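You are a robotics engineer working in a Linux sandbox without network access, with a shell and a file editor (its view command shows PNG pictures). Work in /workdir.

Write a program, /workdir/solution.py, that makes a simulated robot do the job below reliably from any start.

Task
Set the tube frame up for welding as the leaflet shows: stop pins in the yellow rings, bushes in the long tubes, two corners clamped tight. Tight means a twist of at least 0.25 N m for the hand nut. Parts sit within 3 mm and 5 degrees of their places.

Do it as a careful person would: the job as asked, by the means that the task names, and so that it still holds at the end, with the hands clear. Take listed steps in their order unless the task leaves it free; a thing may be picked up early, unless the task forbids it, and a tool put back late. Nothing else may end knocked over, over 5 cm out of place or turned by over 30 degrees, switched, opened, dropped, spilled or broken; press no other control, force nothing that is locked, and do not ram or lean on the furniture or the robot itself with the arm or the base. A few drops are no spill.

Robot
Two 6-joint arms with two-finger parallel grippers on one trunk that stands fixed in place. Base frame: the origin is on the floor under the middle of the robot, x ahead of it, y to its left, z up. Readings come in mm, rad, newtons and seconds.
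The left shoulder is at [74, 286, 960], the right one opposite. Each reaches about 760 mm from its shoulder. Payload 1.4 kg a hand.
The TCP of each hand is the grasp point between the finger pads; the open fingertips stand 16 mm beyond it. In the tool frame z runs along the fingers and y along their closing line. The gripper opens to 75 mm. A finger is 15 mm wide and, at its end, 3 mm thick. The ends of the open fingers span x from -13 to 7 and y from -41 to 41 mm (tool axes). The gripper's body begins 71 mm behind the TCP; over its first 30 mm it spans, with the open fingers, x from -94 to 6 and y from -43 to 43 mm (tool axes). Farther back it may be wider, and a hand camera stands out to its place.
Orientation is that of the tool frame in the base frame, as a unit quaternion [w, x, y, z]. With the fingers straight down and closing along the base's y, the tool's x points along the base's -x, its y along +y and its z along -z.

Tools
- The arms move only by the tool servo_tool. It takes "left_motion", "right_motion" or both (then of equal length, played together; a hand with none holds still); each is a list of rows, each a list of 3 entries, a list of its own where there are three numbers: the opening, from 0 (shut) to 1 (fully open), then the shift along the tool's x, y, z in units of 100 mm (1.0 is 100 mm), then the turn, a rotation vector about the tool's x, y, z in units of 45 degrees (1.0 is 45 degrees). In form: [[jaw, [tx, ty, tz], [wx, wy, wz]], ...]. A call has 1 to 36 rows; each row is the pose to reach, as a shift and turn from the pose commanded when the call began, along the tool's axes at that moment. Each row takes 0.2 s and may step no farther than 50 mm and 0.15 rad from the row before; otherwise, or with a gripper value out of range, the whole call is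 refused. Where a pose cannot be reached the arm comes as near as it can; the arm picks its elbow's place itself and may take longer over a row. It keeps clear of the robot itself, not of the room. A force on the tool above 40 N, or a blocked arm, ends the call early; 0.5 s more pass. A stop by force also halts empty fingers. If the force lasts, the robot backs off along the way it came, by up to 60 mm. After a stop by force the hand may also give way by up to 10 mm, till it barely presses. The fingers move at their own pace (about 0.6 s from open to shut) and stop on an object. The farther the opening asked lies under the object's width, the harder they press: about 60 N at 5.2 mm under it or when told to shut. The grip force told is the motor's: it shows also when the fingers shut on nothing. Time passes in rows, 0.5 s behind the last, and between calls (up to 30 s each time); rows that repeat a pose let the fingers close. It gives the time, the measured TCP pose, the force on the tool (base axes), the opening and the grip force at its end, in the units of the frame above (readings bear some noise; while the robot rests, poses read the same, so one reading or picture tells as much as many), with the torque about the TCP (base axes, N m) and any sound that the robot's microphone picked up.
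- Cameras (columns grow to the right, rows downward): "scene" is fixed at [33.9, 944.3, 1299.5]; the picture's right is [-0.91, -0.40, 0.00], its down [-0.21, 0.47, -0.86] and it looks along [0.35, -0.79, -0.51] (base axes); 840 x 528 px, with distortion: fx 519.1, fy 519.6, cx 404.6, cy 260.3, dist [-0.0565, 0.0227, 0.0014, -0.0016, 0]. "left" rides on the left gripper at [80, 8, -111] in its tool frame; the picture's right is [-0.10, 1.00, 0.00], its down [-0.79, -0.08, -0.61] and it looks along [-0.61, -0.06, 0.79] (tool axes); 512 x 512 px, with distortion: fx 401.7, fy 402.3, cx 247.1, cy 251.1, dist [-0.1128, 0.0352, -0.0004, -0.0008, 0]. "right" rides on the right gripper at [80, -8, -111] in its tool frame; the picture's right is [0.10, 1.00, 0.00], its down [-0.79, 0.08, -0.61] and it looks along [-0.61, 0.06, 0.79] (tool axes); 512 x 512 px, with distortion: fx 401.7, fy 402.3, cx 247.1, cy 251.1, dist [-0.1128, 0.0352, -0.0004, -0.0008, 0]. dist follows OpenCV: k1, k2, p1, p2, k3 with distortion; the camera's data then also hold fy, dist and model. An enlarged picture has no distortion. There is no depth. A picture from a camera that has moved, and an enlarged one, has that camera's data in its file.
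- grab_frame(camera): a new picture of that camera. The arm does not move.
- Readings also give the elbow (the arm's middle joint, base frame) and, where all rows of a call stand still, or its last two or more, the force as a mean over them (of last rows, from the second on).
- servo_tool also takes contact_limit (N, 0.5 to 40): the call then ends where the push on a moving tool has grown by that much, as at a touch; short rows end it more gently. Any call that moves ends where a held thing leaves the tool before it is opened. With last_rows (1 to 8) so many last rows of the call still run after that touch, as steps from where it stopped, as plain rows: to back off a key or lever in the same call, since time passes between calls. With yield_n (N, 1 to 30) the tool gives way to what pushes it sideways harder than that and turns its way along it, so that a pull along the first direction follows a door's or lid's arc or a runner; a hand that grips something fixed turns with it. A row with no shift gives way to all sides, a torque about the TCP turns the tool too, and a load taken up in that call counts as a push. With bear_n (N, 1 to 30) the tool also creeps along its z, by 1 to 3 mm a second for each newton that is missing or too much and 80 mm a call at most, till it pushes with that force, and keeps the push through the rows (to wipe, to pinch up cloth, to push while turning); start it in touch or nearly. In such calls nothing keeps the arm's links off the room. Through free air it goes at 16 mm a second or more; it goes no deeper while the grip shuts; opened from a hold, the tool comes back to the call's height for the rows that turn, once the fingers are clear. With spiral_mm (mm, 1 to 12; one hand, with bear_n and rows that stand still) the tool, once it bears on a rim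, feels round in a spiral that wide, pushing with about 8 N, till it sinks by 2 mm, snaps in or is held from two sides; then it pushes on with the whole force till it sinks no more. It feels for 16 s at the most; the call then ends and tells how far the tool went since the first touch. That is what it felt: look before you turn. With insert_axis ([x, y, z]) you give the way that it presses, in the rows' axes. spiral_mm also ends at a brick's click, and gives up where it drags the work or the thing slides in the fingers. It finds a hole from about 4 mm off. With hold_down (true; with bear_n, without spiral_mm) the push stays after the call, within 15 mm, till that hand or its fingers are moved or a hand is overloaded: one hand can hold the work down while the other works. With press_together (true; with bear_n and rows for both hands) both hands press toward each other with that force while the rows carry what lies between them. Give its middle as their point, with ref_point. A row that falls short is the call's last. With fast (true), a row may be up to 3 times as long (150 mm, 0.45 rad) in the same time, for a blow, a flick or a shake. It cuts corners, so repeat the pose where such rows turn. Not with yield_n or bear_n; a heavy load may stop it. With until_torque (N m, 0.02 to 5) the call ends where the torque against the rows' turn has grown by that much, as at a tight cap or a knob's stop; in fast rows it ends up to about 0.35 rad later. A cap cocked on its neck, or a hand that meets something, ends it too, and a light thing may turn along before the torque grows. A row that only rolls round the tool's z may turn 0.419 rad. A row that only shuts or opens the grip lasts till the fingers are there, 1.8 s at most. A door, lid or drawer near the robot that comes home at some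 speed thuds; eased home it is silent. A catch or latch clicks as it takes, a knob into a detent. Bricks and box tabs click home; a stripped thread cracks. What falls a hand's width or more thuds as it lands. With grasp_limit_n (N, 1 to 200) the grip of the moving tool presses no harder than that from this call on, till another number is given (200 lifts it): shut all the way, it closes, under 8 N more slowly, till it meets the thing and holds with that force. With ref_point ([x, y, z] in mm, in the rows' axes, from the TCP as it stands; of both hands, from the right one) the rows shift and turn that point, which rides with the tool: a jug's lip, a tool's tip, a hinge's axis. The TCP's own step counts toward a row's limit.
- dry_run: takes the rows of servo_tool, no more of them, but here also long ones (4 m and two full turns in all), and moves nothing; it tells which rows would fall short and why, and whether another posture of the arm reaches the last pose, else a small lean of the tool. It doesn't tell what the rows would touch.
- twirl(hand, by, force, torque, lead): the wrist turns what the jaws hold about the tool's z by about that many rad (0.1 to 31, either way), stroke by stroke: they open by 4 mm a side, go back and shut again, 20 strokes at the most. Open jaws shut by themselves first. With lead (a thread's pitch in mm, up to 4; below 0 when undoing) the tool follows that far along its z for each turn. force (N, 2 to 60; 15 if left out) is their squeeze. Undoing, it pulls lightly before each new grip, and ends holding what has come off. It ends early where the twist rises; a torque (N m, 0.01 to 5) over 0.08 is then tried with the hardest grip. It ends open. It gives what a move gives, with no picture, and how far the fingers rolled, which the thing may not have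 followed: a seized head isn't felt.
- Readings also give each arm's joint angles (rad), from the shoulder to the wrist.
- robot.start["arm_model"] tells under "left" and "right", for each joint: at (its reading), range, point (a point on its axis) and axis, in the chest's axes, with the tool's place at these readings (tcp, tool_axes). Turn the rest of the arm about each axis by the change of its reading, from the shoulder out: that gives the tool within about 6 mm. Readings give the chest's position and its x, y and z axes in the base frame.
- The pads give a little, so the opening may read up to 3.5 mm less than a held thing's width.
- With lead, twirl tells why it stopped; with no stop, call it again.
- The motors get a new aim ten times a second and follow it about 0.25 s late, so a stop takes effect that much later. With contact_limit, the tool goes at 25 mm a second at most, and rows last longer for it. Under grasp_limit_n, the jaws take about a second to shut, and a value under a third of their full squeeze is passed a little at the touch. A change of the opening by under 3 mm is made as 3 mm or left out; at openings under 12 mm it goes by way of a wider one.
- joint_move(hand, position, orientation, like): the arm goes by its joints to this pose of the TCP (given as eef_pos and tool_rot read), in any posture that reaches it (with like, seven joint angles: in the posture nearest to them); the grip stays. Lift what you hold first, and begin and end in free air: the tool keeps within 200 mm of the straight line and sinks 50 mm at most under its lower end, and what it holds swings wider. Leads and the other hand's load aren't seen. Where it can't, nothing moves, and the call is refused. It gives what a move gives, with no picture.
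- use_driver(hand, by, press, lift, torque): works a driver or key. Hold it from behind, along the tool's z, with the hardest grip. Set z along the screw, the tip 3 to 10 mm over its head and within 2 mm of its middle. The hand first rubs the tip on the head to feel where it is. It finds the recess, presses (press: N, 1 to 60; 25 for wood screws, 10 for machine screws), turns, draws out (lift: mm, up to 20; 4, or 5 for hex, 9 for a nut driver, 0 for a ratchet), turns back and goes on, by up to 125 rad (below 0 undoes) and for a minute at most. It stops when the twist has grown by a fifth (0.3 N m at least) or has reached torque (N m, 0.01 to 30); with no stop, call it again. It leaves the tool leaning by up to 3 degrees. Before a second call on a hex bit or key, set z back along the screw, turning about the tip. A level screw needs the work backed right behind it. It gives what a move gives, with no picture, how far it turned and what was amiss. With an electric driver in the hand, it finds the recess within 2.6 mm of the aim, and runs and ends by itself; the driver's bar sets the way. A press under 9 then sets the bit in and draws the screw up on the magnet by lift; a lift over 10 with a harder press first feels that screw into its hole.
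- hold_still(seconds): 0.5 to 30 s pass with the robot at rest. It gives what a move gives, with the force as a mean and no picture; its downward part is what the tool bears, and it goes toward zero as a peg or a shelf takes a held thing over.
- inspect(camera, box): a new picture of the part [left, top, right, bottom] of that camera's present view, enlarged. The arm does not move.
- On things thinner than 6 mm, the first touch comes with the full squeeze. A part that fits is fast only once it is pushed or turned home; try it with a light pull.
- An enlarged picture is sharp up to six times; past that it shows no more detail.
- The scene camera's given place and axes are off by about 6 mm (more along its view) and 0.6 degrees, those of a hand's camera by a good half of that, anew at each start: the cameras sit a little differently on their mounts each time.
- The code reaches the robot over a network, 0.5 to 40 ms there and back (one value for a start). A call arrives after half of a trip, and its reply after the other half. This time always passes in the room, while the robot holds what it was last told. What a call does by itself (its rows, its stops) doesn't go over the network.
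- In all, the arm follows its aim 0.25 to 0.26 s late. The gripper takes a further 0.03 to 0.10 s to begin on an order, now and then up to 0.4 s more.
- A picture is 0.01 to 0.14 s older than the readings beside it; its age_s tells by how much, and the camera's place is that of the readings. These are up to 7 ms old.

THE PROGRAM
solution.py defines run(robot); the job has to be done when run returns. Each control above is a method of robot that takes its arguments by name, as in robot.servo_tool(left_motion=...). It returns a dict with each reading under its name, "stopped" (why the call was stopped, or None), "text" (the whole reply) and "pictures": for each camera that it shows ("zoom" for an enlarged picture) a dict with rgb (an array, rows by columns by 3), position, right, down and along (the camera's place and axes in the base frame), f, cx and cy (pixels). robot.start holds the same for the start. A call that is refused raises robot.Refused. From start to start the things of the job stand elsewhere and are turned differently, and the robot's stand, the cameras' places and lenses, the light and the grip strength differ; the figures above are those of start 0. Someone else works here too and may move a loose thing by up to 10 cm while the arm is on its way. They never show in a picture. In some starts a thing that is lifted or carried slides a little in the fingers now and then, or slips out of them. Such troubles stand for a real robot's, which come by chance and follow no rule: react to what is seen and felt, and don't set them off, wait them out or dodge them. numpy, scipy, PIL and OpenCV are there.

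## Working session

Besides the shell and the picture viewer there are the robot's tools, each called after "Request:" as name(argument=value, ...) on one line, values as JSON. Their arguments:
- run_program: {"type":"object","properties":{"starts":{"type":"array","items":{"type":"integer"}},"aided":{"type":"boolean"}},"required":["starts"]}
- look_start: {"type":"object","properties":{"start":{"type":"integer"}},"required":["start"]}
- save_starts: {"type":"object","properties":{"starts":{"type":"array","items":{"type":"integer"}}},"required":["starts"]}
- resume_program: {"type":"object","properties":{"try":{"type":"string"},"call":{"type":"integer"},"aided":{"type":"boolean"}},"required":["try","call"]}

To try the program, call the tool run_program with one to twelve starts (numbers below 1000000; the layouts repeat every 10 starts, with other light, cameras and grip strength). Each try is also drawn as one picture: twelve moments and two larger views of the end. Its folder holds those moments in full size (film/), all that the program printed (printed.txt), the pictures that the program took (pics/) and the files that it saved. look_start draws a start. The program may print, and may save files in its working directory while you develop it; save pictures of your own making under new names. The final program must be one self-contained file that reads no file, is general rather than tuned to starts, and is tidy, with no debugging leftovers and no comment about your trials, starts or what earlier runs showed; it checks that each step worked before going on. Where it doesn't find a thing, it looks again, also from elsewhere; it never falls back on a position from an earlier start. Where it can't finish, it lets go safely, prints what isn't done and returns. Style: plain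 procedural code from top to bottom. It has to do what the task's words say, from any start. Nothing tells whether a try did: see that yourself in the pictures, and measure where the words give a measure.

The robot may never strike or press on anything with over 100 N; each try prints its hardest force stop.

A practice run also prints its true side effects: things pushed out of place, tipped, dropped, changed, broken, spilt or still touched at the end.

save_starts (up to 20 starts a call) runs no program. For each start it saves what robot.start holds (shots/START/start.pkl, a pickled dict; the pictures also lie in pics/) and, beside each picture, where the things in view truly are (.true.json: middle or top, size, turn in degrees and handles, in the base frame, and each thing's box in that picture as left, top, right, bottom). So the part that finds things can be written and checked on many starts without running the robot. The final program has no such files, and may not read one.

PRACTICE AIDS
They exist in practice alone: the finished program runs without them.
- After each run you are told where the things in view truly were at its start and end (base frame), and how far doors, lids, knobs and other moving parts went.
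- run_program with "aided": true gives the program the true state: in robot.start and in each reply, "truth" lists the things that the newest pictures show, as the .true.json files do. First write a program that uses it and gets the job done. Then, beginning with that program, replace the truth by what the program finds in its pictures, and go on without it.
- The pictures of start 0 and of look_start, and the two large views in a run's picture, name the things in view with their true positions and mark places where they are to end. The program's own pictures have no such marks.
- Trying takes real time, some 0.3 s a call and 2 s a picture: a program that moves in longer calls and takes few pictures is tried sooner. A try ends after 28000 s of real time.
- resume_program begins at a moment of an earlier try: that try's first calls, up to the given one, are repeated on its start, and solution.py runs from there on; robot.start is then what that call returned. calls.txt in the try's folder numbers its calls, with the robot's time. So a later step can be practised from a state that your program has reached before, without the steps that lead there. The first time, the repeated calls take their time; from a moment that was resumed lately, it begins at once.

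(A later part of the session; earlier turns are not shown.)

```bash
cd /workdir; cat src/p7*.py src/p8*.py
```

```text
# ---------------------------------------------------------------- moving the arms

def note(reply):
    """Keep the readings, with those of the joints and of the tool merged into one set of joint angles."""
    for hand in SIDE:
        q = np.array(reply[hand + '_joint angles'])[[0, 1, 3, 4, 5, 6]]
        if hand == 'left':
            q = q * [-1, 1, 1, 1, -1, -1] + [0, 0, 0, 0, np.pi, 0]
        tool = shift(reply[hand + '_eef_pos'])
        tool[:3, :3] = Rotation.from_quat(np.roll(reply[hand + '_tool_rot'], -1)).as_matrix()
        noise = np.array([0.2, 0.2, 0.2, 0.001, 0.001, 0.001]) / 0.0007
        miss, effect = step_of(inverse(shoulder(hand) @ chain(q)[-1]) @ tool) / noise, slopes(q) / noise[:, None]
        STATE[hand].update(read=q + np.linalg.solve(effect.T @ effect + np.eye(6), effect.T @ miss),
                           width=reply[hand + '_width'], torque=np.array(reply[hand + '_ft_torque']))


def drive(hand):
    return np.tanh((STATE[hand]['command'] - STATE[hand]['read']) / 0.003)


def tool_now(hand):
    return true_tool(hand, STATE[hand]['read'], drive(hand))


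def jump(hand, q):
    """Go to q by the joints. After a stop this also makes the arm's command known again."""
    T = shoulder(hand) @ chain(q)[-1]
    note(STATE['robot'].joint_move(hand=hand, position=T[:3, 3].tolist(),
                                   orientation=np.roll(Rotation.from_matrix(T[:3, :3]).as_quat(), 1).tolist()))
    STATE[hand].update(command=q, lost=False)


def play(hand, commands, **limits):
    """Send one row for each set of joint angles. A stop is an error unless limits asked for one."""
    arm = STATE[hand]
    steps = step_of(inverse(chain(arm['command'])[-1]) @ chain(commands)[-1])
    rows = [[arm['jaw'] / 75, (step[:3] / 100).tolist(), (step[3:] / (45 * DEG)).tolist()] for step in steps]
    reply = STATE['robot'].servo_tool(**{hand + '_motion': rows}, **limits)
    note(reply)
    log_move(hand, commands, reply)  # DBG
    arm['command'] = commands[-1]
    if reply['stopped']:
        arm.update(command=arm['read'], lost=True)
        if not limits:
            raise RuntimeError(f"the {hand} arm stopped: {reply['stopped']}")
    return reply['stopped']


def set_jaw(hand, opening):
    STATE[hand]['jaw'] = min(opening, 75)
    play(hand, np.array([STATE[hand]['command']] * 2))


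def steer(hand, path, pace=1.0, **limits):
    """Make the motors follow the path, starting and ending gently. The command leads each of them by what it
    lately lagged in that direction. Gives the way in which each joint moved last."""
    arm = STATE[hand]
    last, way, commands = arm['read'], np.zeros(6), [arm['command']]
    for q in path:
        moved = abs(q - last) > 0.25 * DEG
        way, last = np.where(moved, np.sign(q - last), way), np.where(moved, q, last)
        commands.append(q + np.select([way > 0, way < 0], arm['leads'], arm['command'] - arm['read']))
    commands = np.clip(commands, np.maximum(LOWEST + 0.01, [-9, -9, ELBOW_CRANK + 0.22, -9, -9, -9]), HIGHEST - 0.01)
    tools = chain(commands)[-1]
    steps = step_of(inverse(tools[:-1]) @ tools[1:])
    efforts = np.max([length(steps[:, :3]) / 44, length(steps[:, 3:]) / 0.135,
                      abs(np.diff(commands, axis=0)).max(1) / 0.16], 0)
    ends = np.r_[0, np.cumsum(efforts / pace + 1e-9)]
    pieces = int(ends[-1] / min(30, 19 / pace)) + 1
    count = int(ends[-1] / pieces) + 4
    speeds = np.minimum(1, np.minimum(np.arange(1, count + 1) / 2, np.arange(count, 0, -1) / 4))
    for piece in range(pieces):
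        at = (piece + np.cumsum(speeds) / speeds.sum()) * ends[-1] / pieces
        if play(hand, np.stack([np.interp(at, ends, column) for column in commands.T], 1), **limits):
            break
    return way


def learn_leads(hand, way, share, spill):
    """After a move through free air, take up a share of the lag that was not foreseen; spill is the share that
    goes to the other direction, as after a change of place or load."""
    arm = STATE[hand]
    news = np.select([way > 0, way < 0], arm['command'] - arm['read'] - arm['leads']).clip(-2 * DEG, 2 * DEG)
    arm['leads'] = arm['leads'] + news * np.where([way > 0, way < 0], share, spill)
    half = np.clip((arm['leads'][0] - arm['leads'][1]) / 2, 0.5 * FRICTION_LAG, 1.5 * FRICTION_LAG)
    arm['leads'] = np.where([way < 0, way > 0], arm['leads'][::-1] + [2 * half, -2 * half], arm['leads'])


def line(start, end):
    step = step_of(inverse(start) @ end)
    return start @ pose_of(np.linspace(0, 1, int(length(step * [1, 1, 1, 100, 100, 100])) + 3)[1:, None] * step)


def glide(hand, stations, pace=0.25, point=10 * Z, **limits):
    """Move straight through the stations. A joint with next to no way to go would stick, so it is left where it
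    is and the others make up for it at the given point of the tool."""
    arm, stations = STATE[hand], [tool_now(hand), *stations]
    poses = np.concatenate([line(start, end) for start, end in zip(stations, stations[1:])])
    path = joints_for(hand, poses, drive(hand))
    moving = abs(path - arm['read']).max(0) > 0.7 * DEG
    if not moving.any():
        return np.zeros(6)
    way = np.where(moving, np.sign(path[-1] - arm['read']), drive(hand))
    path = np.where(moving, path, arm['read'])
    weights = np.array([1, 1, 1, 30, 30, 30])
    for q, pose in zip(path, poses):
        miss = step_of(inverse(true_tool(hand, q, way) @ shift(point)) @ pose @ shift(point)) * weights
        effect = slopes(q)[:, moving]
        effect[:3] += np.cross(effect[3:].T, point).T
        effect *= weights[:, None]
        q[moving] += np.linalg.solve(effect.T @ effect + 400 * np.eye(moving.sum()), effect.T @ miss)
    return steer(hand, path, pace, **limits)


def levers(hand, point):
    """How the point of the tool moves with each joint, per rad."""
    effect = slopes(STATE[hand]['read'])
    return tool_now(hand)[:3, :3] @ (effect[:3] + np.cross(effect[3:].T, point).T)


def gap_to(hand, goal, point):
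    return carry(goal, [point])[0] - carry(tool_now(hand), [point])[0]


def trim(hand, goal, point, tolerance, span=0, slant=Z):
    """Bring the point of the tool to its place in the goal pose by small moves of elbow and wrist, which stick least.
    tolerance is (across, along slant); a wrong turn about the vertical counts as it does at the distance span."""
    arm = STATE[hand]
    for _ in range(7):
        now, miss = tool_now(hand), gap_to(hand, goal, point)
        miss = np.r_[miss - slant * np.clip(miss[2], -tolerance[1], tolerance[1]), span * step_of(goal @ inverse(now))[5]]
        say('  trim', miss, (arm['command'] - arm['read']) / DEG)  # DBG
        if length(miss) < tolerance[0]:
            return True
        effect = np.vstack([levers(hand, point), span * now[2, :3] @ slopes(arm['read'])[3:]])
        effect *= [0, 0, abs(miss[2]) > 0.3, 1, 1, span > 0]
        change = np.linalg.solve(effect.T @ effect + 200 * np.eye(6), effect.T @ miss).clip(-2 * DEG, 2 * DEG)
        change *= abs(change) * length(effect.T) > 0.4
        slack = np.select([change > 0, change < 0], arm['leads'] - arm['command'] + arm['read'])
        play(hand, (arm['command'] + 0.8 * change + 0.55 * slack * (slack * change > 0))[None])
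    return False


def approach(hand, goal, point, tolerance, span=0):
    learn_leads(hand, glide(hand, [goal], 0.3, point), 0.4, 0.2)
    trim(hand, goal, point, tolerance, span)


def rise(hand, height):
    way = glide(hand, [shift(height * Z) @ tool_now(hand)], 0.4)
    if STATE[hand]['lost']:
        jump(hand, STATE[hand]['read'])
    elif height > 25:
        learn_leads(hand, way, 0.5, 0.4)


def hand_points(hand):
    """Points on the hand and on what it holds, in the tool's frame."""
    arm, held = STATE[hand], STATE[hand]['held']
    points = [BODY, finger_points(max(arm['width'], arm['jaw']), 0)]
    return np.vstack(points + ([carry(arm['grip'], part_points(held['kind']))] if held else []))


def travel(hand, goal, jaw=None):
    """Go to the joint angles in an arch over everything, once the other arm is out of the way."""
    arm, other = STATE[hand], STATE[[name for name in SIDE if name != hand][0]]
    if not other['parked']:
        park(other['name'])
    arm['jaw'] = arm['jaw'] if jaw is None else min(jaw, 75)
    heights, points = widen(height_map(STATE['things'], [arm['held']]), 18).clip(TALLEST - 5), hand_points(hand)
    share = np.linspace(0, 1, 61)[:, None]
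    tools = true_tool(hand, arm['read'] + share * (goal - arm['read']))
    inward = (arm_base(hand, arm['errors'])[:3, 3] - tools[:, :3, 3]) * [1, 1, 0]
    routes = []
    for pull in (0, -50, 40, 90, 150):
        pulled = shift(inward / length(inward)[:, None] * pull * np.sin(np.pi * share)) @ tools
        lift = overlap(heights, pulled, points, 15).clip(0)
        lift = np.minimum(np.maximum.accumulate(lift), np.maximum.accumulate(lift[::-1])[::-1])
        way = np.r_[0, np.cumsum(length(np.diff(pulled[:, :3, 3], axis=0)))]
        lift = np.maximum(0, (lift - 0.8 * np.maximum(0, abs(way - way[:, None]) - 10)).max(1))
        over = shift(lift[:, None] * Z) @ pulled
        path = joints_for(hand, np.concatenate([line(tools[0], over[0]), over, line(over[-1], tools[-1])]))
        reached = true_tool(hand, joints_for(hand, over).clip(LOWEST + 0.02, HIGHEST - 0.02))
        faults = overlap(heights, reached, points, 10).clip(0) + crowding(hand, reached)
        routes.append((lift.max() + 0.5 * abs(pull) + 20 * faults.max(), path))
    path = min(routes, key=lambda route: route[0])[1]
    arm['parked'] = False
    way = steer(hand, path + np.linspace(0, 1, len(path))[:, None] * (goal - path[-1]), 0.7 if arm['held'] else 1.0)
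    if abs(arm['command'] - arm['read']).max() > 5 * DEG:
        jump(hand, goal)
    else:
        learn_leads(hand, way, 0.5, 0.4)


def polar(hand, degrees, radius, height, tilt):
    """Joint angles for a hand that points outward from its shoulder, turned by the degrees to its own side."""
    return unchain(spin(Z, degrees * DEG * SIDE[hand]) @ downward([radius, 0, height - 960], 0, tilt * DEG))


def park(hand):
    travel(hand, polar(hand, 55, 270, 1000, 3))
    STATE[hand]['parked'] = True


# ---------------------------------------------------------------- looking about

PARTS = {'rack': 1, 'long tube': 2, 'short tube': 2, 'bar': 2, 'nut': 2, 'bush': 2, 'washer': 2, 'pin': 8}


def snap(hand):
    arm = STATE[hand]
    picture = STATE['robot'].grab_frame(camera=hand)['pictures'][hand]
    view = make_view(hand, picture, arm['read'], drive(hand), arm['width'])
    log_view(view)  # DBG
    return view


def look(hand):
    """A new view, set right by the plate where that shows. With an empty hand it also refines the arm's errors."""
    view = snap(hand)
    before = view['camera']  # DBG
    sighting = sight_plate(view, view['camera'], 0.7)
    if sighting: say('sight', step_of(mount(hand) @ inverse(before) @ view['camera'] @ inverse(mount(hand))) / [1, 1, 1, DEG, DEG, DEG])  # DBG
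    if sighting and not STATE[hand]['held']:
        STATE[hand]['sightings'].append(sighting)
        calibrate(hand)
    return view


def lookouts(hand, clearance):
    """Many tool poses from which the hand may take a picture."""
    low, high = [-1.5, 170, -170, -0.6, -0.5, -1.7], [1.5, 680, 130, 1.0, 0.5, 1.7]
    bearing, radius, height, pitch, side, roll = np.random.default_rng(0).uniform(low, high, (9000, 6)).T
    tools = arm_base(hand, STATE[hand]['errors']) @ spin(Z, bearing) @ shift(np.c_[radius, 0 * radius, height]) \
        @ spin(Y, np.pi - pitch) @ spin(X, side) @ spin(Z, roll)
    places = carry(inverse(STATE['floor']), tools[:, :3, 3])
    apart = length(places[:, :2] + [-60, 300 * SIDE[hand]])
    tools = tools[(strain(hand, tools) < 0.1) & (places[:, 0] > 230) & (apart > 340)]
    heights = widen(height_map(STATE['things']), 30).clip(TALLEST - 10)
    return tools[overlap(heights, tools, np.vstack([BODY, finger_points(0, 0)[::4]]), clearance) < 0]


def visibility(hand, tools, spots, heights, sharp):
    """From 0 to 1, how well the camera at each tool pose shows each spot; nearer than sharp is no better."""
    cameras = (tools @ mount(hand)).astype(np.float32)
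    seen = carry(inverse(cameras), spots)
    across, down = (seen[..., k] / np.maximum(seen[..., 2], 1) for k in (0, 1))
    inside = (abs(across) < 0.56) & (down > -0.56) & (down < np.minimum(0.4, abs(across) * 1.2 - 0.22))
    rays = (cameras[:, None, :3, 3] - spots) / length(seen)[..., None]
    for distance in (22, 35, 55, 85, 130, 190):
        inside &= height_at(heights, spots + distance * rays) < spots[:, 2] + distance * rays[..., 2]
    return inside * np.clip(rays[..., 2] / 0.5 - 0.6, 0, 1) * np.minimum(1, sharp / length(seen)) ** 2


def look_over(spots, count, sharp=330, hands=tuple(SIDE), without=()):
    """Take views that together show the spots best, unlike the views taken lately for the same end."""
    heights = height_map(STATE['things'], without)
    poses = {hand: lookouts(hand, 30) for hand in hands}
    worth = np.vstack([visibility(hand, some, spots, heights, sharp) for hand in hands
                       for some in np.array_split(poses[hand], 20)])
    options = [(hand, T) for hand in hands for T in poses[hand]]
    eyes = np.array([(T @ mount(hand))[:3, 3] for hand, T in options])
    ease = np.array([0.8 if STATE[hand]['parked'] and count < 4 else 1.0 for hand, _ in options])
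    need, chosen = np.ones(len(spots)), []
    for _ in range(count):
        fresh = np.clip(length(eyes[:, None] - STATE['eyes'][-count - 3:]).min(1) / 90, 0.3, 1)
        best = np.argmax(worth @ need * ease * fresh)
        need *= 1 - 0.7 * worth[best]
        STATE['eyes'].append(eyes[best])
        chosen.append((options[best][0], joints_for(*options[best])))
    views = []
    for hand, q in sorted(chosen, key=lambda one: (STATE[one[0]]['parked'], one[0], -one[1][0] * SIDE[one[0]])):
        travel(hand, q, 0)
        views.append(look(hand))
    return views


def find_plate():
    """Find the plate and each arm's errors against it."""
    for hand in SIDE:
        jump(hand, polar(hand, 55, 270, 1000, 3))
    views = []
    for hand in SIDE:
        for pose in ((-15, 380, 1060, 28), (-48, 380, 1060, 28), (-35, 280, 1010, 3)):
            travel(hand, polar(hand, *pose), 0)
            views.append(snap(hand))
    middle = rough_plate(views)
    if middle is None:
        raise RuntimeError('the plate was not found')
    STATE['floor'] = shift(-middle) @ STATE['floor']
    STATE['things'] = [part('leaflet', shift([130, y, TABLE])) for y in (-120, 120)]
    for hand in list(SIDE)[::-1]:
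        tools = lookouts(hand, 55)
        worth = visibility(hand, tools, GRID, height_map([]), 260).sum(1)
        q = joints_for(hand, tools[worth > 0.45 * worth.max()])
        own = [view for view in views if view['hand'] == hand]
        for _ in range(3):
            chosen = [view['q'] for view in own]
            for _ in range(7):
                chosen.append(q[length(q[:, None] - chosen).min(1).argmax()])
            for pose in sorted(chosen[len(own):], key=lambda pose: pose[5]):
                travel(hand, pose, 0)
                own.append(snap(hand))
            STATE[hand].update(errors=ERROR_MEAN.copy(), sightings=[])
            if learn_errors(hand, own):
                break
        else:
            raise RuntimeError(f'the {hand} camera could not measure the plate')
        say(hand, len(STATE[hand]['sightings']), calibrate(hand), STATE[hand]['errors'][0] / DEG, STATE[hand]['errors'][4, :3])  # DBG
        views = [view for view in views if view['hand'] != hand] + own
    STATE['things'] = find_leaflet(views) or STATE['things']
    return views


def table_spots(step):
    spots = box(np.arange(-220, 360, step), np.arange(-590, 591, step), (TABLE + 24,))
    spots[:, 2] = height_at(height_map(STATE['things']), spots) + 24
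    return spots[spots[:, 2] < 55]


def missing(kind):
    return PARTS[kind] - sum(thing['kind'] == kind for thing in STATE['things'])


def search(kinds, views, near=np.zeros(3), within=np.inf):
    """Find the missing parts of these kinds in the views, looking closer at doubtful finds and taking more views."""
    spots = table_spots(min(36, within / 6))
    spots = spots[length(spots[:, :2] - near[:2]) < within]
    for attempt, sure in enumerate((0.8, 0.78, 0.7)):
        doubtful = [thing for kind in kinds if missing(kind)
                    for thing in discover(views, kind, missing(kind), near, within, sure)[:missing(kind) + 1]]
        if attempt == 2 or not any(missing(kind) for kind in kinds):
            break
        for thing in doubtful:
            views += look_over(thing['T'][:3, 3] + square(10, 10), 2, 200)
        if attempt or not doubtful:
            views += look_over(spots, 8 if within > 200 else 3, 260)


def take_stock():
    views = find_plate()
    views += look_over(table_spots(36), 16)
    search(list(PARTS), views)
    places = [thing['T'][:2, 3] for thing in STATE['things']] + list(GRID[:, :2])
    STATE['table'] = cv2.convexHull(np.float32(places))
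```

```bash
cd /workdir; cat src/p9*.py; cat lib.py q.sh v.sh
```

```text
# ---------------------------------------------------------------- taking and setting parts

PAD = 10 * Z


def hover(hand, tool, points, least):
    """Joint angles above the tool pose, clear of everything. The wrist stands a little off, so that it has to
    move on the way down and cannot stick beside its aim."""
    heights = widen(height_map(STATE['things'], [STATE[hand]['held']]), 18)
    q = joints_for(hand, shift(max(least, overlap(heights, tool, points, 16)) * Z) @ tool)
    return q + np.where(q >= joints_for(hand, tool), 1, -1) * [0, 0, 0, 0, 1.7 * DEG, 1.7 * DEG]


def as_arm_sees(view):
    """Takes poses found in the view into the frame in which the arm's model places the tool."""
    return true_tool(view['hand'], view['q'], view['drive']) @ mount(view['hand']) @ inverse(view['camera'])


def centred(kind, grip):
    """The part's pose in the tool's frame once the fingers have squared it between them."""
    across = Y * np.sign(grip[1, 1])
    if SHAPES[kind]['period'] == 0:
        across = grip[1, :3] * [1, 1, 0] / length(grip[1, :2])
    grip = turn(np.cross(grip[:3, :3] @ across, Y)) @ grip
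    grip[1, 3] = 0
    return grip


def span_of(kind):
    return 0.45 * radius_of(kind) if radius_of(kind) > 40 else 0


def forget(thing):
    STATE['things'] = [other for other in STATE['things'] if other is not thing]


def find_again(thing, near, within):
    """Look anew for a part that is not where it was thought to be."""
    forget(thing)
    spots = table_spots(within / 6)
    search([thing['kind']], look_over(spots[length(spots[:, :2] - near[:2]) < within], 3, 240), near, within)


def take(thing, move):
    """Look at the part once more and grasp it."""
    hand, kind, gap = move['hand'], thing['kind'], move['gaps'][0]
    arm, width, tool = STATE[hand], GRIPS[kind][0], move['taken'] @ move['grasp']
    travel(hand, hover(hand, tool, np.vstack([BODY, finger_points(width + 2 * gap, 0)]), 40), width + 2 * gap)
    view = look(hand)
    score, T = locate([view], kind, [(0, thing['T'])], 9, height_map(STATE['things'], [thing]))
    say('seen', kind, score, step_of(inverse(thing['T']) @ T)[3:] / DEG, T[:3, 3] - thing['T'][:3, 3])  # DBG
    if score < 0.3:
        raise RuntimeError(f'a {kind} is not where it was')
    taken = as_arm_sees(view) @ T @ inverse(thing['T']) @ move['taken']
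    thing['T'], tool = T, taken @ move['grasp']
    approach(hand, shift(27 * Z) @ tool, PAD, (gap / 3, 4), span_of(kind) / 2)
    glide(hand, [tool])
    if gap_to(hand, tool, PAD)[2] < -8:
        raise RuntimeError(f'the fingers did not get down beside a {kind}')
    trim(hand, tool, PAD, (1.6, 1), span_of(kind))
    set_jaw(hand, 0)
    say('closed', arm['width'], off(hand, tool))  # DBG
    if not -4.5 < arm['width'] - width < 2:
        set_jaw(hand, width + 2 * gap)
        raise RuntimeError(f'the fingers did not close on a {kind}')
    arm.update(held=thing, grip=centred(kind, inverse(tool_now(hand)) @ taken))
    rise(hand, 40)


def feel_grip(hand, view):
    """Correct the held part's pose in the hand by the view, as it may have slid or turned between the pads."""
    arm = STATE[hand]
    kind, tool = arm['held']['kind'], view['camera'] @ inverse(mount(hand))
    T, frame = tool @ arm['grip'], tool @ shift(PAD)
    before = T  # DBG
    spread = np.array([1.0, 0.6, 1.0, 0.005, 0.02, 0.005])
    fit = refine(view, kind, T, frame, spread, None, (8, 5, 3, 2, 2))
    if match(view, kind, fit)[0] < 0.6:
        fits = [refine(view, kind, frame @ pose_of(np.array([x, 0, z, 0, pitch, 0])) @ inverse(frame) @ T, frame,
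                       spread * [2, 1, 2, 1, 3, 1], None, (8, 5, 3, 2))
                for x, z, pitch in itertools.product((-9, -3, 3, 9), (-3, 3, 9), (-0.25, 0, 0.25))]
        fit = max([fit] + fits, key=lambda one: match(view, kind, one)[0] + 0.2 * (one is fit))
    say('grip', match(view, kind, before)[0], match(view, kind, fit), step_of(inverse(frame) @ fit @ inverse(before) @ frame) / [1, 1, 1, DEG, DEG, DEG])  # DBG
    arm['grip'] = inverse(tool) @ fit


def foot_of(kind):
    return -SHAPES[kind]['rests'][0][1] * Z


def depth_of(kind, place):
    """How far the part slides into or onto something until it rests at the place."""
    if 'shank' in SHAPES[kind] and place[2, 2] > 0.9:
        return SHAPES[kind]['shank']
    if length(place[:2, 3] - STUDS[:, :2]).min() < 5:
        return STUD_TOP - place[2, 3] - foot_of(kind)[2]
    return 0


def dip(hand, mouth, foot, span):
    """Aim the foot of the held part from just above the mouth pose and let it down by the shoulder alone."""
    arm = STATE[hand]
    learn_leads(hand, glide(hand, [shift(7 * Z) @ mouth], 0.3, foot), 0.4, 0.2)
    swing = levers(hand, foot)[:, 1]
    trim(hand, shift(5 * swing / swing[2]) @ mouth, foot, (0.7, 3), span, swing / swing[2])
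    before = off(hand, mouth, foot)  # DBG
    down = (gap_to(hand, mouth, foot)[2] - 8) / swing[2] + arm['leads'][0, 1] - arm['command'][1] + arm['read'][1]
    play(hand, arm['command'] + np.outer([0.3, 0.5, 0.7, 0.85, 1], down * np.eye(6)[1]))
    say('  dip', before[:3], off(hand, mouth, foot), (arm['command'] - arm['read']) / DEG)  # DBG


def circling(hand, middle, tool, angle, sink=0.0):
    """Joint angles that take the tool by the angle round the vertical through middle, sinking on the way."""
    share = np.linspace(0, 1, int(abs(angle) / DEG / 3) + 3)
    return joints_for(hand, shift(middle - np.outer(share, sink * Z)) @ spin(Z, share * angle) @ shift(-middle) @ tool)


def start_thread(hand):
    """Turn the held nut onto the stud on which it rests. True if it then stands a light pull."""
    arm, tool = STATE[hand], tool_now(hand)
    middle = (tool @ arm['grip'])[:3, 3]
    free = np.isfinite(strain(hand, shift(middle) @ spin(Z, np.arange(36) * 10 * DEG) @ shift(-middle) @ tool))
    angle = -max(strokes_from(free)[0], 30) * DEG
    steer(hand, circling(hand, middle, shift(-9 * Z) @ tool, angle), 0.6)
    tool = tool_now(hand)
    say('  started', angle / DEG, (tool @ arm['grip'])[:3, 3] - middle, (arm['command'] - arm['read']) / DEG, arm['torque'])  # DBG
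    glide(hand, [shift(12 * Z) @ tool])
    say('  pulled', off(hand, tool), (arm['command'] - arm['read']) / DEG)  # DBG
    if tool_now(hand)[2, 3] > tool[2, 3] + 6:
        return False
    play(hand, np.array([arm['read'] + arm['leads'].mean(0)] * 2))
    return True


def insert(hand, left, tool, depth):
    """Slide the held part into its hole or onto its stud. After each miss a picture tells how to aim better."""
    arm, kind = STATE[hand], STATE[hand]['held']['kind']
    target = carry(left, [foot_of(kind)])[0] + depth * Z
    for _ in range(10):
        foot = carry(arm['grip'], [foot_of(kind)])[0]
        dip(hand, shift(depth * Z) @ tool, foot, span_of(kind) / 2)
        glide(hand, [shift(np.clip(gap_to(hand, tool, foot)[2], -12, -6) * Z) @ tool_now(hand)], 0.25, foot)
        say('  pushed', off(hand, tool, foot), (arm['command'] - arm['read']) / DEG)  # DBG
        if kind != 'nut' and gap_to(hand, tool, foot)[2] > 6 - depth:
            if gap_to(hand, tool, foot)[2] < -2.5:
                glide(hand, [shift((gap_to(hand, tool, foot)[2] - 2) * Z) @ tool_now(hand)], 0.25, foot)
                say('  seated', off(hand, tool, foot), (arm['command'] - arm['read']) / DEG)  # DBG
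            return
        view = look(hand)
        feel_grip(hand, view)
        seen = carry(view['camera'] @ inverse(mount(hand)) @ arm['grip'], [foot_of(kind)])
        miss = on_plane(view, pixels(view, seen), target[2])[0] - target
        say('  MISS', miss, seen[0] - target)  # DBG
        if kind == 'nut' and length(miss) < 1.2 and start_thread(hand):
            return
        tool = shift(-0.6 * miss) @ tool
        rise(hand, 14)
    raise RuntimeError(f'a {kind} would not go in')


def lay(hand, move, tool):
    """Set the held part down. A long tube comes down inside the pins and slides out to them; a short one comes down
    over its pins and slides in between the mitres."""
    arm, kind = STATE[hand], STATE[hand]['held']['kind']
    ways = {'long tube': [(-3.5, 68), (-3.5, 30), (-3, 0), (2, -3)], 'short tube': [(3, 68), (3, 33), (3, 21), (-1, 14), (0, -4)]}
    way = ways[kind] if move['final'] else [(0, 12), (0, 8), (0, -3)]
    stations = [shift(out * move['place'][:3, 1] + up * Z) @ tool for out, up in way]
    foot = arm['grip'][:3, 3]
    approach(hand, stations[0], foot, (2.5, 4), span_of(kind))
    approach(hand, stations[1], foot, (1.2, 3), span_of(kind))
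    glide(hand, stations[2:], 0.2, foot)
    say('  laid', off(hand, tool, foot), (arm['command'] - arm['read']) / DEG)  # DBG


def put(move):
    """Bring the held part to its place and let it go."""
    hand = move['hand']
    arm = STATE[hand]
    thing, kind = arm['held'], arm['held']['kind']
    depth = depth_of(kind, move['place'])
    travel(hand, hover(hand, move['left'] @ inverse(arm['grip']), hand_points(hand), depth + 25))
    view = look(hand)
    feel_grip(hand, view)
    tool = as_arm_sees(view) @ move['left'] @ inverse(arm['grip'])
    if depth or kind == 'nut' and move['final']:
        insert(hand, move['left'], tool, depth)
    else:
        lay(hand, move, tool)
    thing['T'], arm['held'] = move['place'].copy(), None
    if kind == 'nut' and move['final']:
        thing['T'][:3, :3] = spin(Z, yaw_of(tool_now(hand) @ arm['grip']))[:3, :3]
    set_jaw(hand, GRIPS[kind][0] + 2 * move['gaps'][1])
    rise(hand, 45)
    view = look(hand)
    score, T = locate([view], kind, [(0, thing['T'])], 9, height_map(STATE['things'], [thing]))
    say('PUT', kind, score, step_of(inverse(thing['T']) @ T)[3:] / DEG, T[:3, 3] - thing['T'][:3, 3])  # DBG
    if score > 0.5 and not depth:
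        thing['T'] = T
    thing['placed'] = move['final']


def plan_strokes(nut):
    """The hand and grasp that turn the nut best, and the yaws of the nut between which they can."""
    grasps, plans = grasps_of('nut')[0], []
    tools = (shift(nut['T'][:3, 3]) @ spin(Z, np.arange(36) * 10 * DEG))[:, None] @ grasps
    roomy = room_for(tools.reshape(-1, 4, 4), GRIPS['nut'][0] + 6, surroundings([nut])).reshape(36, -1) < 2
    for hand in SIDE:
        free = roomy & (np.maximum(strain(hand, tools), strain(hand, shift(45 * Z) @ tools)) < 1.2)
        strokes = (strokes_from(free) - 10) // 60 * 60
        worth = strokes + 100 * grasps[:, 2, 2] ** 2 - 10 * STATE[hand]['parked'] - 5 * strain(hand, tools).clip(0, 9)
        first, grasp = np.unravel_index(worth.argmax(), worth.shape)
        plans.append((worth.max(), hand, grasps[grasp], first * 10 * DEG, (first * 10 - 5 - strokes[first, grasp]) * DEG))
    return max(plans, key=lambda plan: plan[0])[1:]


def screw_down(nut):
    """Look at the nut, then turn it stroke by stroke for two turns. True once it is tight."""
    hand, grasp, first, last = plan_strokes(nut)
    arm, opening = STATE[hand], GRIPS['nut'][0] + 22
    tool = shift(nut['T'][:3, 3]) @ spin(Z, (first + last) / 2) @ grasp
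    travel(hand, hover(hand, tool, BODY, 45), opening)
    view = look(hand)
    guesses = [shift(-drop * Z) @ nut['T'] @ spin(Z, yaw * DEG) for drop in (0, 4) for yaw in range(0, 60, 15)]
    fits = [refine(view, 'nut', T, shift(T[:3, 3]), [0.3, 0.3, 3, 1e-4, 1e-4, 0.15]) for T in guesses]
    fit = max(fits, key=lambda T: match(view, 'nut', T)[0])
    say('NUT', hand, first / DEG, last / DEG, match(view, 'nut', fit), fit[:3, 3], nut['T'][2, 3], (yaw_of(fit) - yaw_of(nut['T'])) / DEG % 60)  # DBG
    if match(view, 'nut', fit)[0] < 0.4:
        raise RuntimeError('a nut is not on its stud')
    nut['T'] = shift([*nut['T'][:2, 3], fit[2, 3]]) @ spin(Z, yaw_of(fit))
    seen = as_arm_sees(view)
    yaw = first - (first - yaw_of(nut['T'])) % (60 * DEG)
    tool = seen @ shift(nut['T'][:3, 3]) @ spin(Z, yaw) @ grasp
    glide(hand, [shift(32 * Z) @ tool, tool], 0.5)
    for _ in range(int(4 * np.pi / (first - last)) + 1):
        middle = carry(seen, [nut['T'][:3, 3]])[0]
        trim(hand, tool, PAD, (2, 2), 20)
        set_jaw(hand, 0)
        before = yaw_of(tool_now(hand) @ inverse(grasp))
        steer(hand, circling(hand, middle, tool, last - yaw), until_torque=0.6)
        say('  stroke', arm['width'], (yaw - last) / DEG, arm['lost'], (arm['command'] - arm['read']) / DEG, arm['torque'], (tool_now(hand) @ inverse(grasp))[:3, 3] - middle)  # DBG
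        tight = arm['lost'] and is_tight(hand, middle)
        turned = (before - yaw_of(tool_now(hand) @ inverse(grasp)) + 1) % (2 * np.pi) - 1
        nut['T'] = shift([0, 0, -PITCH * turned / 2 / np.pi]) @ nut['T'] @ spin(Z, -turned)
        set_jaw(hand, opening)
        if tight:
            break
        back = first + 3 * DEG - (first + 3 * DEG - yaw_of(nut['T'])) % (60 * DEG)
        tool = seen @ shift(nut['T'][:3, 3]) @ spin(Z, back) @ grasp
        steer(hand, circling(hand, middle, tool, yaw - turned - back)[::-1])
        yaw = back
    rise(hand, 45)
    return tight


def is_tight(hand, middle):
    """Twist on a little: a tight nut stays behind, and the soft wrist's lag then tells the twist that it bears."""
    arm, tool = STATE[hand], tool_now(hand)
    for degrees in (3, 6, 9):
        steer(hand, circling(hand, middle, tool, -degrees * DEG)[-1:])
        say('  twist', degrees, step_of(tool_now(hand) @ inverse(tool))[5] / DEG, (arm['command'] - arm['read']) / DEG, arm['torque'])  # DBG
    followed = -step_of(tool_now(hand) @ inverse(tool))[5]
    play(hand, np.array([arm['read'] + arm['leads'].mean(0)] * 2))
    arm['lost'] = False
    return followed < 5 * DEG


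def goals_of(kind):
    if kind == 'pin':
        return [shift(hole + 1.5 * Z) for hole in GRID[RINGED]]
    if kind == 'long tube':
        return [spin(Z, angle) @ shift([0, 75, 12.5]) for angle in (np.pi / 2, -np.pi / 2)]
    if kind == 'short tube':
        return [spin(Z, angle) @ shift([0, 125, 12.5]) for angle in (0, np.pi)]
    if kind == 'bush':
        return [shift(tube['T'][:3, 3] * [1, 1, 0] + 21 * Z) for tube in STATE['things']
                if tube['kind'] == 'long tube' and tube['placed']]
    return [shift(stud + {'bar': 32, 'washer': 43.5, 'nut': 75}[kind] * Z) @ spin(Z, np.pi / 4) for stud in STUDS]


def recover(thing, move):
    """Get the hand clear after a mishap. A part that it still holds goes back to where it was; any other is sought."""
    hand = move['hand']
    arm = STATE[hand]
    near = tool_now(hand)[:3, 3] if arm['held'] else thing['T'][:3, 3]
    if arm['held']:
        set_jaw(hand, 0)
        if arm['width'] > 10:
            rise(hand, 40)
            return put(dict(move, place=thing['T'], left=move['taken'], final=False, gaps=move['gaps'][::-1]))
    arm['held'] = None
    rise(hand, 50)
    find_again(thing, near, 150)


def set_all(kind):
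    for _ in range(4 * PARTS[kind]):
        things = [thing for thing in STATE['things'] if thing['kind'] == kind]
        goals = [goal for goal in goals_of(kind)
                 if not any(thing['placed'] and length((thing['T'] - goal)[:2, 3]) < 20 for thing in things)]
        if not goals:
            return
        checkpoint(kind)  # DBG
        loose = [thing for thing in things if not thing['placed']]
        if not loose:
            search([kind], look_over(table_spots(36), 12))
            continue
        for thorough in (False, True):
            moves = [(move, thing) for thing in loose for move in [plan_move(thing, goals, thorough)] if move]
            if moves and min(move['cost'] for move, _ in moves) < 3.5:
                break
        if not moves: say('NO MOVE', kind, [t['T'][:3, 3] for t in loose]); return  # DBG
        move, thing = min(moves, key=lambda pair: pair[0]['cost'])
        say('MOVE', kind, thing['T'][:2, 3], move['place'][:2, 3], describe(move))  # DBG
        try:
            take(thing, move)
            put(move)
        except RuntimeError as mishap:
            say('MISHAP', mishap)  # DBG
            recover(thing, move)


def assemble():
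    for kind in ('pin', 'long tube', 'short tube', 'bush', 'bar', 'washer', 'nut'):
        set_all(kind)
    for nut in [thing for thing in STATE['things'] if thing['kind'] == 'nut']:
        checkpoint('nut')  # DBG
        for _ in range(7):
            if screw_down(nut):
                break
    for hand in SIDE:
        park(hand)


def run(robot):
    STATE.clear()
    STATE.update(robot=robot, floor=shift([0, 0, -770]), things=[], eyes=[np.zeros(3)])
    for hand in SIDE:
        STATE[hand] = dict(name=hand, errors=ERROR_MEAN.copy(), sightings=[], jaw=75, held=None, parked=True,
                           leads=np.outer([1, -1], FRICTION_LAG))
    note(robot.start)
    take_stock()
    assemble()
import pickle,json,glob,time,sys,os
for _f in sorted(glob.glob('/workdir/src/p*.py')): exec(compile(open(_f).read(),_f,'exec'))
np.set_printoptions(precision=2,suppress=True,linewidth=220)
def tcp(r,h):
    w,x,y,z=r[h+'_tool_rot'];T=shift(r[h+'_eef_pos']);T[:3,:3]=Rotation.from_quat([x,y,z,w]).as_matrix();return T
def mk(p,R):
    T=shift(p);T[:3,:3]=R;return T
def load(f):
    p=json.load(open(f+'.json'));p['rgb']=cv2.imread(f+'.png')[...,::-1].copy();return p
def readcam(p):
    R=np.stack([p['right'],p['down'],p['along']],1);u,_,v=np.linalg.svd(R);return mk(p['position'],u@v)
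def truth(s):
    T={}
    for c in('scene','left','right'):
        for t in json.load(open(f'/workdir/shots/{s}/pics/000_{c}.true.json'))['things']: T[(t['name'],tuple(t['centre']))]=t
    return list(T.values())
def kind_of(n): return n if 'tube' in n else n.split()[-1]
def tile(ims,nc,sc=1):
    ims=[cv2.resize(np.clip(i,0,255).astype(np.uint8),None,fx=sc,fy=sc,interpolation=cv2.INTER_AREA if sc<1 else cv2.INTER_CUBIC) for i in ims]
    H=max(i.shape[0] for i in ims);W=max(i.shape[1] for i in ims);o=np.zeros((H*((len(ims)+nc-1)//nc),W*nc,3),np.uint8)
    for k,i in enumerate(ims):o[k//nc*H:k//nc*H+i.shape[0],k%nc*W:k%nc*W+i.shape[1]]=i if i.ndim==3 else i[...,None]
    return o[...,::-1]
def loadv(s):
    S,V=pickle.load(open(f'/tmp/v{s}.pkl','rb'));STATE.clear();STATE.update(S)
    return V
def mosaic(V,z,x0=-420,x1=420,y0=-760,y1=760,cell=1.5,best=True):
    xs=np.arange(x1,x0,-cell);ys=np.arange(y1,y0,-cell);P=np.stack(np.broadcast_arrays(xs[:,None],ys[None],z+0.),-1);acc=0;W=0
    for v in V:
        uv=pixels(v,P);d=P-v['camera'][:3,3];w=visible(v,uv)*(-d[...,2]/length(d))**(12 if best else 1)*(d@v['camera'][:3,2]>0)
        acc=acc+w[...,None]*colours_at(v,uv);W=W+w
    return acc/np.maximum(W,1e-12)[...,None]
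PLATE={0:(480,100),1:(380,-200),2:(530,50),3:(480,100),4:(530,50),5:(430,100),6:(480,100),7:(380,-200),8:(480,100),9:(530,50)}
def draw(v,kind,T,heights=None,im=None,sc=1,col=(0,255,0)):
    p,n,t,_=outline(v,kind,T,heights)
    for a in pixels(v,p): cv2.circle(im,tuple(np.round(((a+.5)*sc-.5)*16).astype(int)),12,col,-1,cv2.LINE_AA,4)
def crop(v,kind,T,heights=None,size=150,mm=None):
    c=pixels(v,T[None,:3,3])[0];r=v['K'][0,0]*(mm or np.abs(np.vstack(SHAPES[kind]['solids'])).max()*1.3+8)/length(T[:3,3]-v['camera'][:3,3]);s=size/2/r
    M=np.array([[s,0,size/2-s*c[0]],[0,s,size/2-s*c[1]]]);im=np.clip(255*(np.maximum(cv2.warpAffine(v['rgb']/FINE,M,(size,size),flags=cv2.INTER_CUBIC),0)/255)**.7,0,255).astype(np.uint8)
    p,n,t,_=outline(v,kind,T,heights)
    for a in pixels(v,p): cv2.circle(im,tuple(np.round((M@[*a,1])*16).astype(int).tolist()),10,(0,255,0),-1,cv2.LINE_AA,4)
    return im
def fileview(f,h='right',width=75):
    p=load(f);return make_view(h,p,unchain(inverse(shoulder(h))@readcam(p)@inverse(MOUNT[h])),0.,width)
def snap_to(v,k,T0,H=None,r=12,gap=3.):
    p,n,ti,_=outline(v,k,T0,H);d=np.stack(np.meshgrid(np.arange(-r,r+.1,1.),np.arange(-r,r+.1,1.),[0]),-1).reshape(-1,3)
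    return shift(d[contrast(v,pixels(v,p+d[:,None]),n,ti,gap).mean(1).argmax()])@T0
def rundir(n,s): return '/workdir/runs/%03d_start%d'%(n,s)
def getstate(n,s,call=None):
    f=sorted(glob.glob(rundir(n,s)+'/state_*.pkl'))
    f=f[-1] if call is None else [g for g in f if int(g[-8:-4])<=call][-1]
    STATE.clear();STATE.update(pickle.load(open(f,'rb')));return int(f[-8:-4])
def getlog(n,s):
    L=pickle.load(open(rundir(n,s)+'/log.pkl','rb'))
    for i,v in enumerate(L['views']): v.setdefault('index',i+1-len(L['views']))
    return L
def getview(n,s,lv):
    f=sorted([g for g in glob.glob(rundir(n,s)+'/pics/*.png') if '/000_' not in g],key=lambda g:int(os.path.basename(g).split('_')[0]))[lv['index']-1][:-4]
    v=make_view(lv['hand'],load(f),lv['q'],lv['drive'],lv['width']);v['call']=lv['call'];v['model']=v['camera'];v['logged']=lv['camera'];return v
def versus(s,things):
    TR=truth(s%10);o={}
    for p in things:
        k=p['kind'];tr=[t for t in TR if kind_of(t['name'])==k];c=p['T'][:3,3]+[*PLATE[s%10],774];t=min(tr,key=lambda t:length(t['centre']-c)) if tr else None
        e=length(t['centre']-c) if t else 99
        o.setdefault(k,[]).append('%.2f:%s%s'%(p.get('score',0),'%.0f'%e if e<20 else '(%d,%d)'%tuple(p['T'][:2,3]),'' if p['T'][2,2]>.9 else 'L%.1f'%p['T'][2,2])+('!' if e<20 and (t['tilt']>5)!=(p['T'][2,2]<.9) else ''))
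    return ' | '.join(k[:5]+' '+' '.join(v) for k,v in o.items())
def getviews(n,s,lo=0,hi=10**6):
    V=[]
    for lv in getlog(n,s)['views']:
        if lo<=lv['call']<=hi: v=getview(n,s,lv);v['camera']=v['logged'];V.append(v)
    return V
#!/bin/bash
# show the log of the newest run(s)
n=$(ls /workdir/runs | tail -1 | cut -c1-3); for d in /workdir/runs/${n}_*; do echo "== $d"; grep -v checkpoint $d/log.txt; done; date
#!/bin/bash
# v.sh run start lo hi [exclude-regex]
awk -v lo=$3 -v hi=$4 '/^\[/{c=substr($1,2)+0; if(c>=lo&&c<=hi){$2="";$3="";print}}' /workdir/runs/$(printf %03d $1)_start$2/log.txt | grep -v -E "checkpoint|${5:-zzzz}" | sed 's/np.float64//; s/\([0-9]\.[0-9][0-9]\)[0-9]*/\1/g; s/[a-z]* joints allow a turn[^|]*//' | tr -s ' ' | cut -c1-${6:-140}
```

View /workdir/start0/pics/000_scene.png

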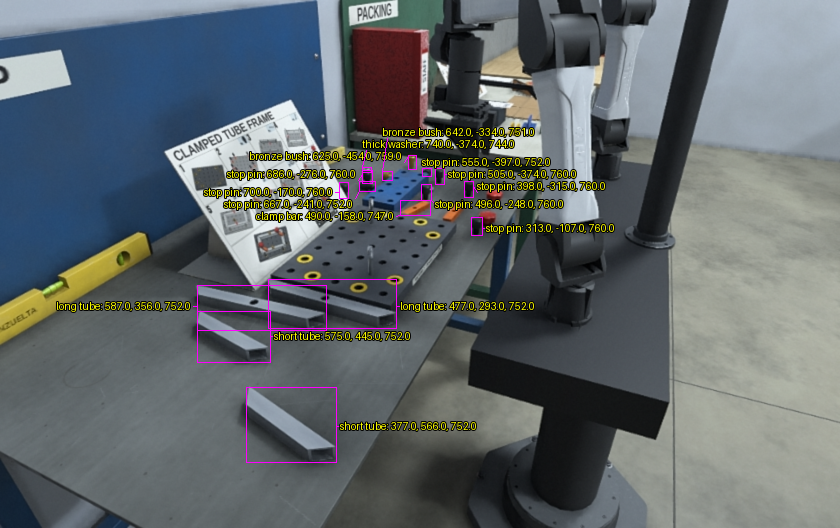

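```bash
cd /workdir; ls runs | tr '\n' ' '; ls runs/018_start21 | head -30; cat t51.py; cat r.py; cat fake.py | head -50
```

```text
002_start2 003_start0 004_start0 004_start1 004_start10 004_start11 005_start0 006_start0 006_start1 006_start2 006_start3 006_start4 006_start5 006_start6 006_start7 006_start8 006_start9 007_start0 008_start0 009_start0 009_start1 010_start1 011_start1 012_start1 013_start1 014_start1 015_start1 016_start1 017_start1 018_start21 018_start23 018_start24 018_start25 018_start27 018_start28 019_start30 019_start31 019_start32 019_start33 019_start34 019_start35 019_start36 019_start37 019_start38 019_start39 calls.txt
film
film.png
log.pkl
log.txt
pics
printed.txt
solution.py
state_0107.pkl
state_0125.pkl
state_0148.pkl
state_0171.pkl
state_0188.pkl
state_0215.pkl
state_0240.pkl
state_0257.pkl
state_0273.pkl
state_0294.pkl
state_0363.pkl
state_0417.pkl
state_0473.pkl
state_0526.pkl
state_0585.pkl
state_0642.pkl
state_0669.pkl
state_0693.pkl
state_0758.pkl
state_0811.pkl
state_0865.pkl
state_0916.pkl
from lib import *
for s in range(30,40):
    getstate(19,s); print(s,{k:missing(k) for k in PARTS if missing(k)},'low',[(t['kind'],round(float(t['score']),2),t['T'][:2,3].round().tolist()) for t in STATE['things'] if t.get('score',0)<.83])
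    STATE['things0']=list(STATE['things']); out=[]
    for t in STATE['things']:
        if t['kind'] in('rack','leaflet'): continue
        k=t['kind']; maps=surroundings([t]); g,gc=grasps_of(k); p,c=stances(k,t['T'],False)
        if k=='nut': c=c+np.array([0, 1.5, np.inf, np.inf, np.inf, 1.5] * 6)
        take=chances(k,p,c,g,maps)[0]+gc
        r=min(length(t['T'][:2,3]-arm_base(h,STATE[h]['errors'])[:2,3]) for h in SIDE)
        if take.min()>3: out.append('%s(%d,%d%s y%d r%d) %.1f'%(k,*t['T'][:2,3],' L'*int(t['T'][2,2]<.9),np.degrees(yaw_of(t['T']) if t['T'][2,2]>.9 else np.arctan2(t['T'][1,2],t['T'][0,2])),r,take.min()))
    print('    ',' | '.join(out))
def assemble(): pass
# kinematic stand-in for smoke tests: no pictures
from lib import *
import builtins
def say(*a): print(*a)
class Fake:
    Refused=ValueError
    def __init__(s): s.q={h:polar(h,55,270,1000,3) for h in SIDE};s.w={h:75 for h in SIDE};s.t=0;s.n=0
    def reply(s):
        r=dict(t=s.t,stopped=None,text='')
        for h in SIDE:
            q=s.q[h];T=shoulder(h)@chain(q)[-1];q=(q-[0,0,0,0,np.pi,0])*[-1,1,1,1,-1,-1] if h=='left' else q
            r.update({h+'_joint angles':np.insert(q,2,0),h+'_eef_pos':T[:3,3],h+'_tool_rot':np.roll(Rotation.from_matrix(T[:3,:3]).as_quat(),1),h+'_width':s.w[h],h+'_ft_torque':[0,0,0],h+'_wrist_force':[0,0,0]})
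        return r
    def servo_tool(s,**k):
        h='left' if 'left_motion' in k else 'right';rows=k[h+'_motion'];assert 1<=len(rows)<=36,len(rows)
        P=pose_of(np.array([[0]*6]+[np.r_[np.array(r[1])*100,np.array(r[2])*45*DEG] for r in rows]));d=step_of(inverse(P[:-1])@P[1:])
        assert length(d[:,:3]).max()<50 and length(d[:,3:]).max()<.15
        s.q[h]=unchain(chain(s.q[h])[-1]@P[-1]);s.w[h]=rows[-1][0]*75;s.t+=.2*len(rows)+.5;s.n+=1;return s.reply()
```

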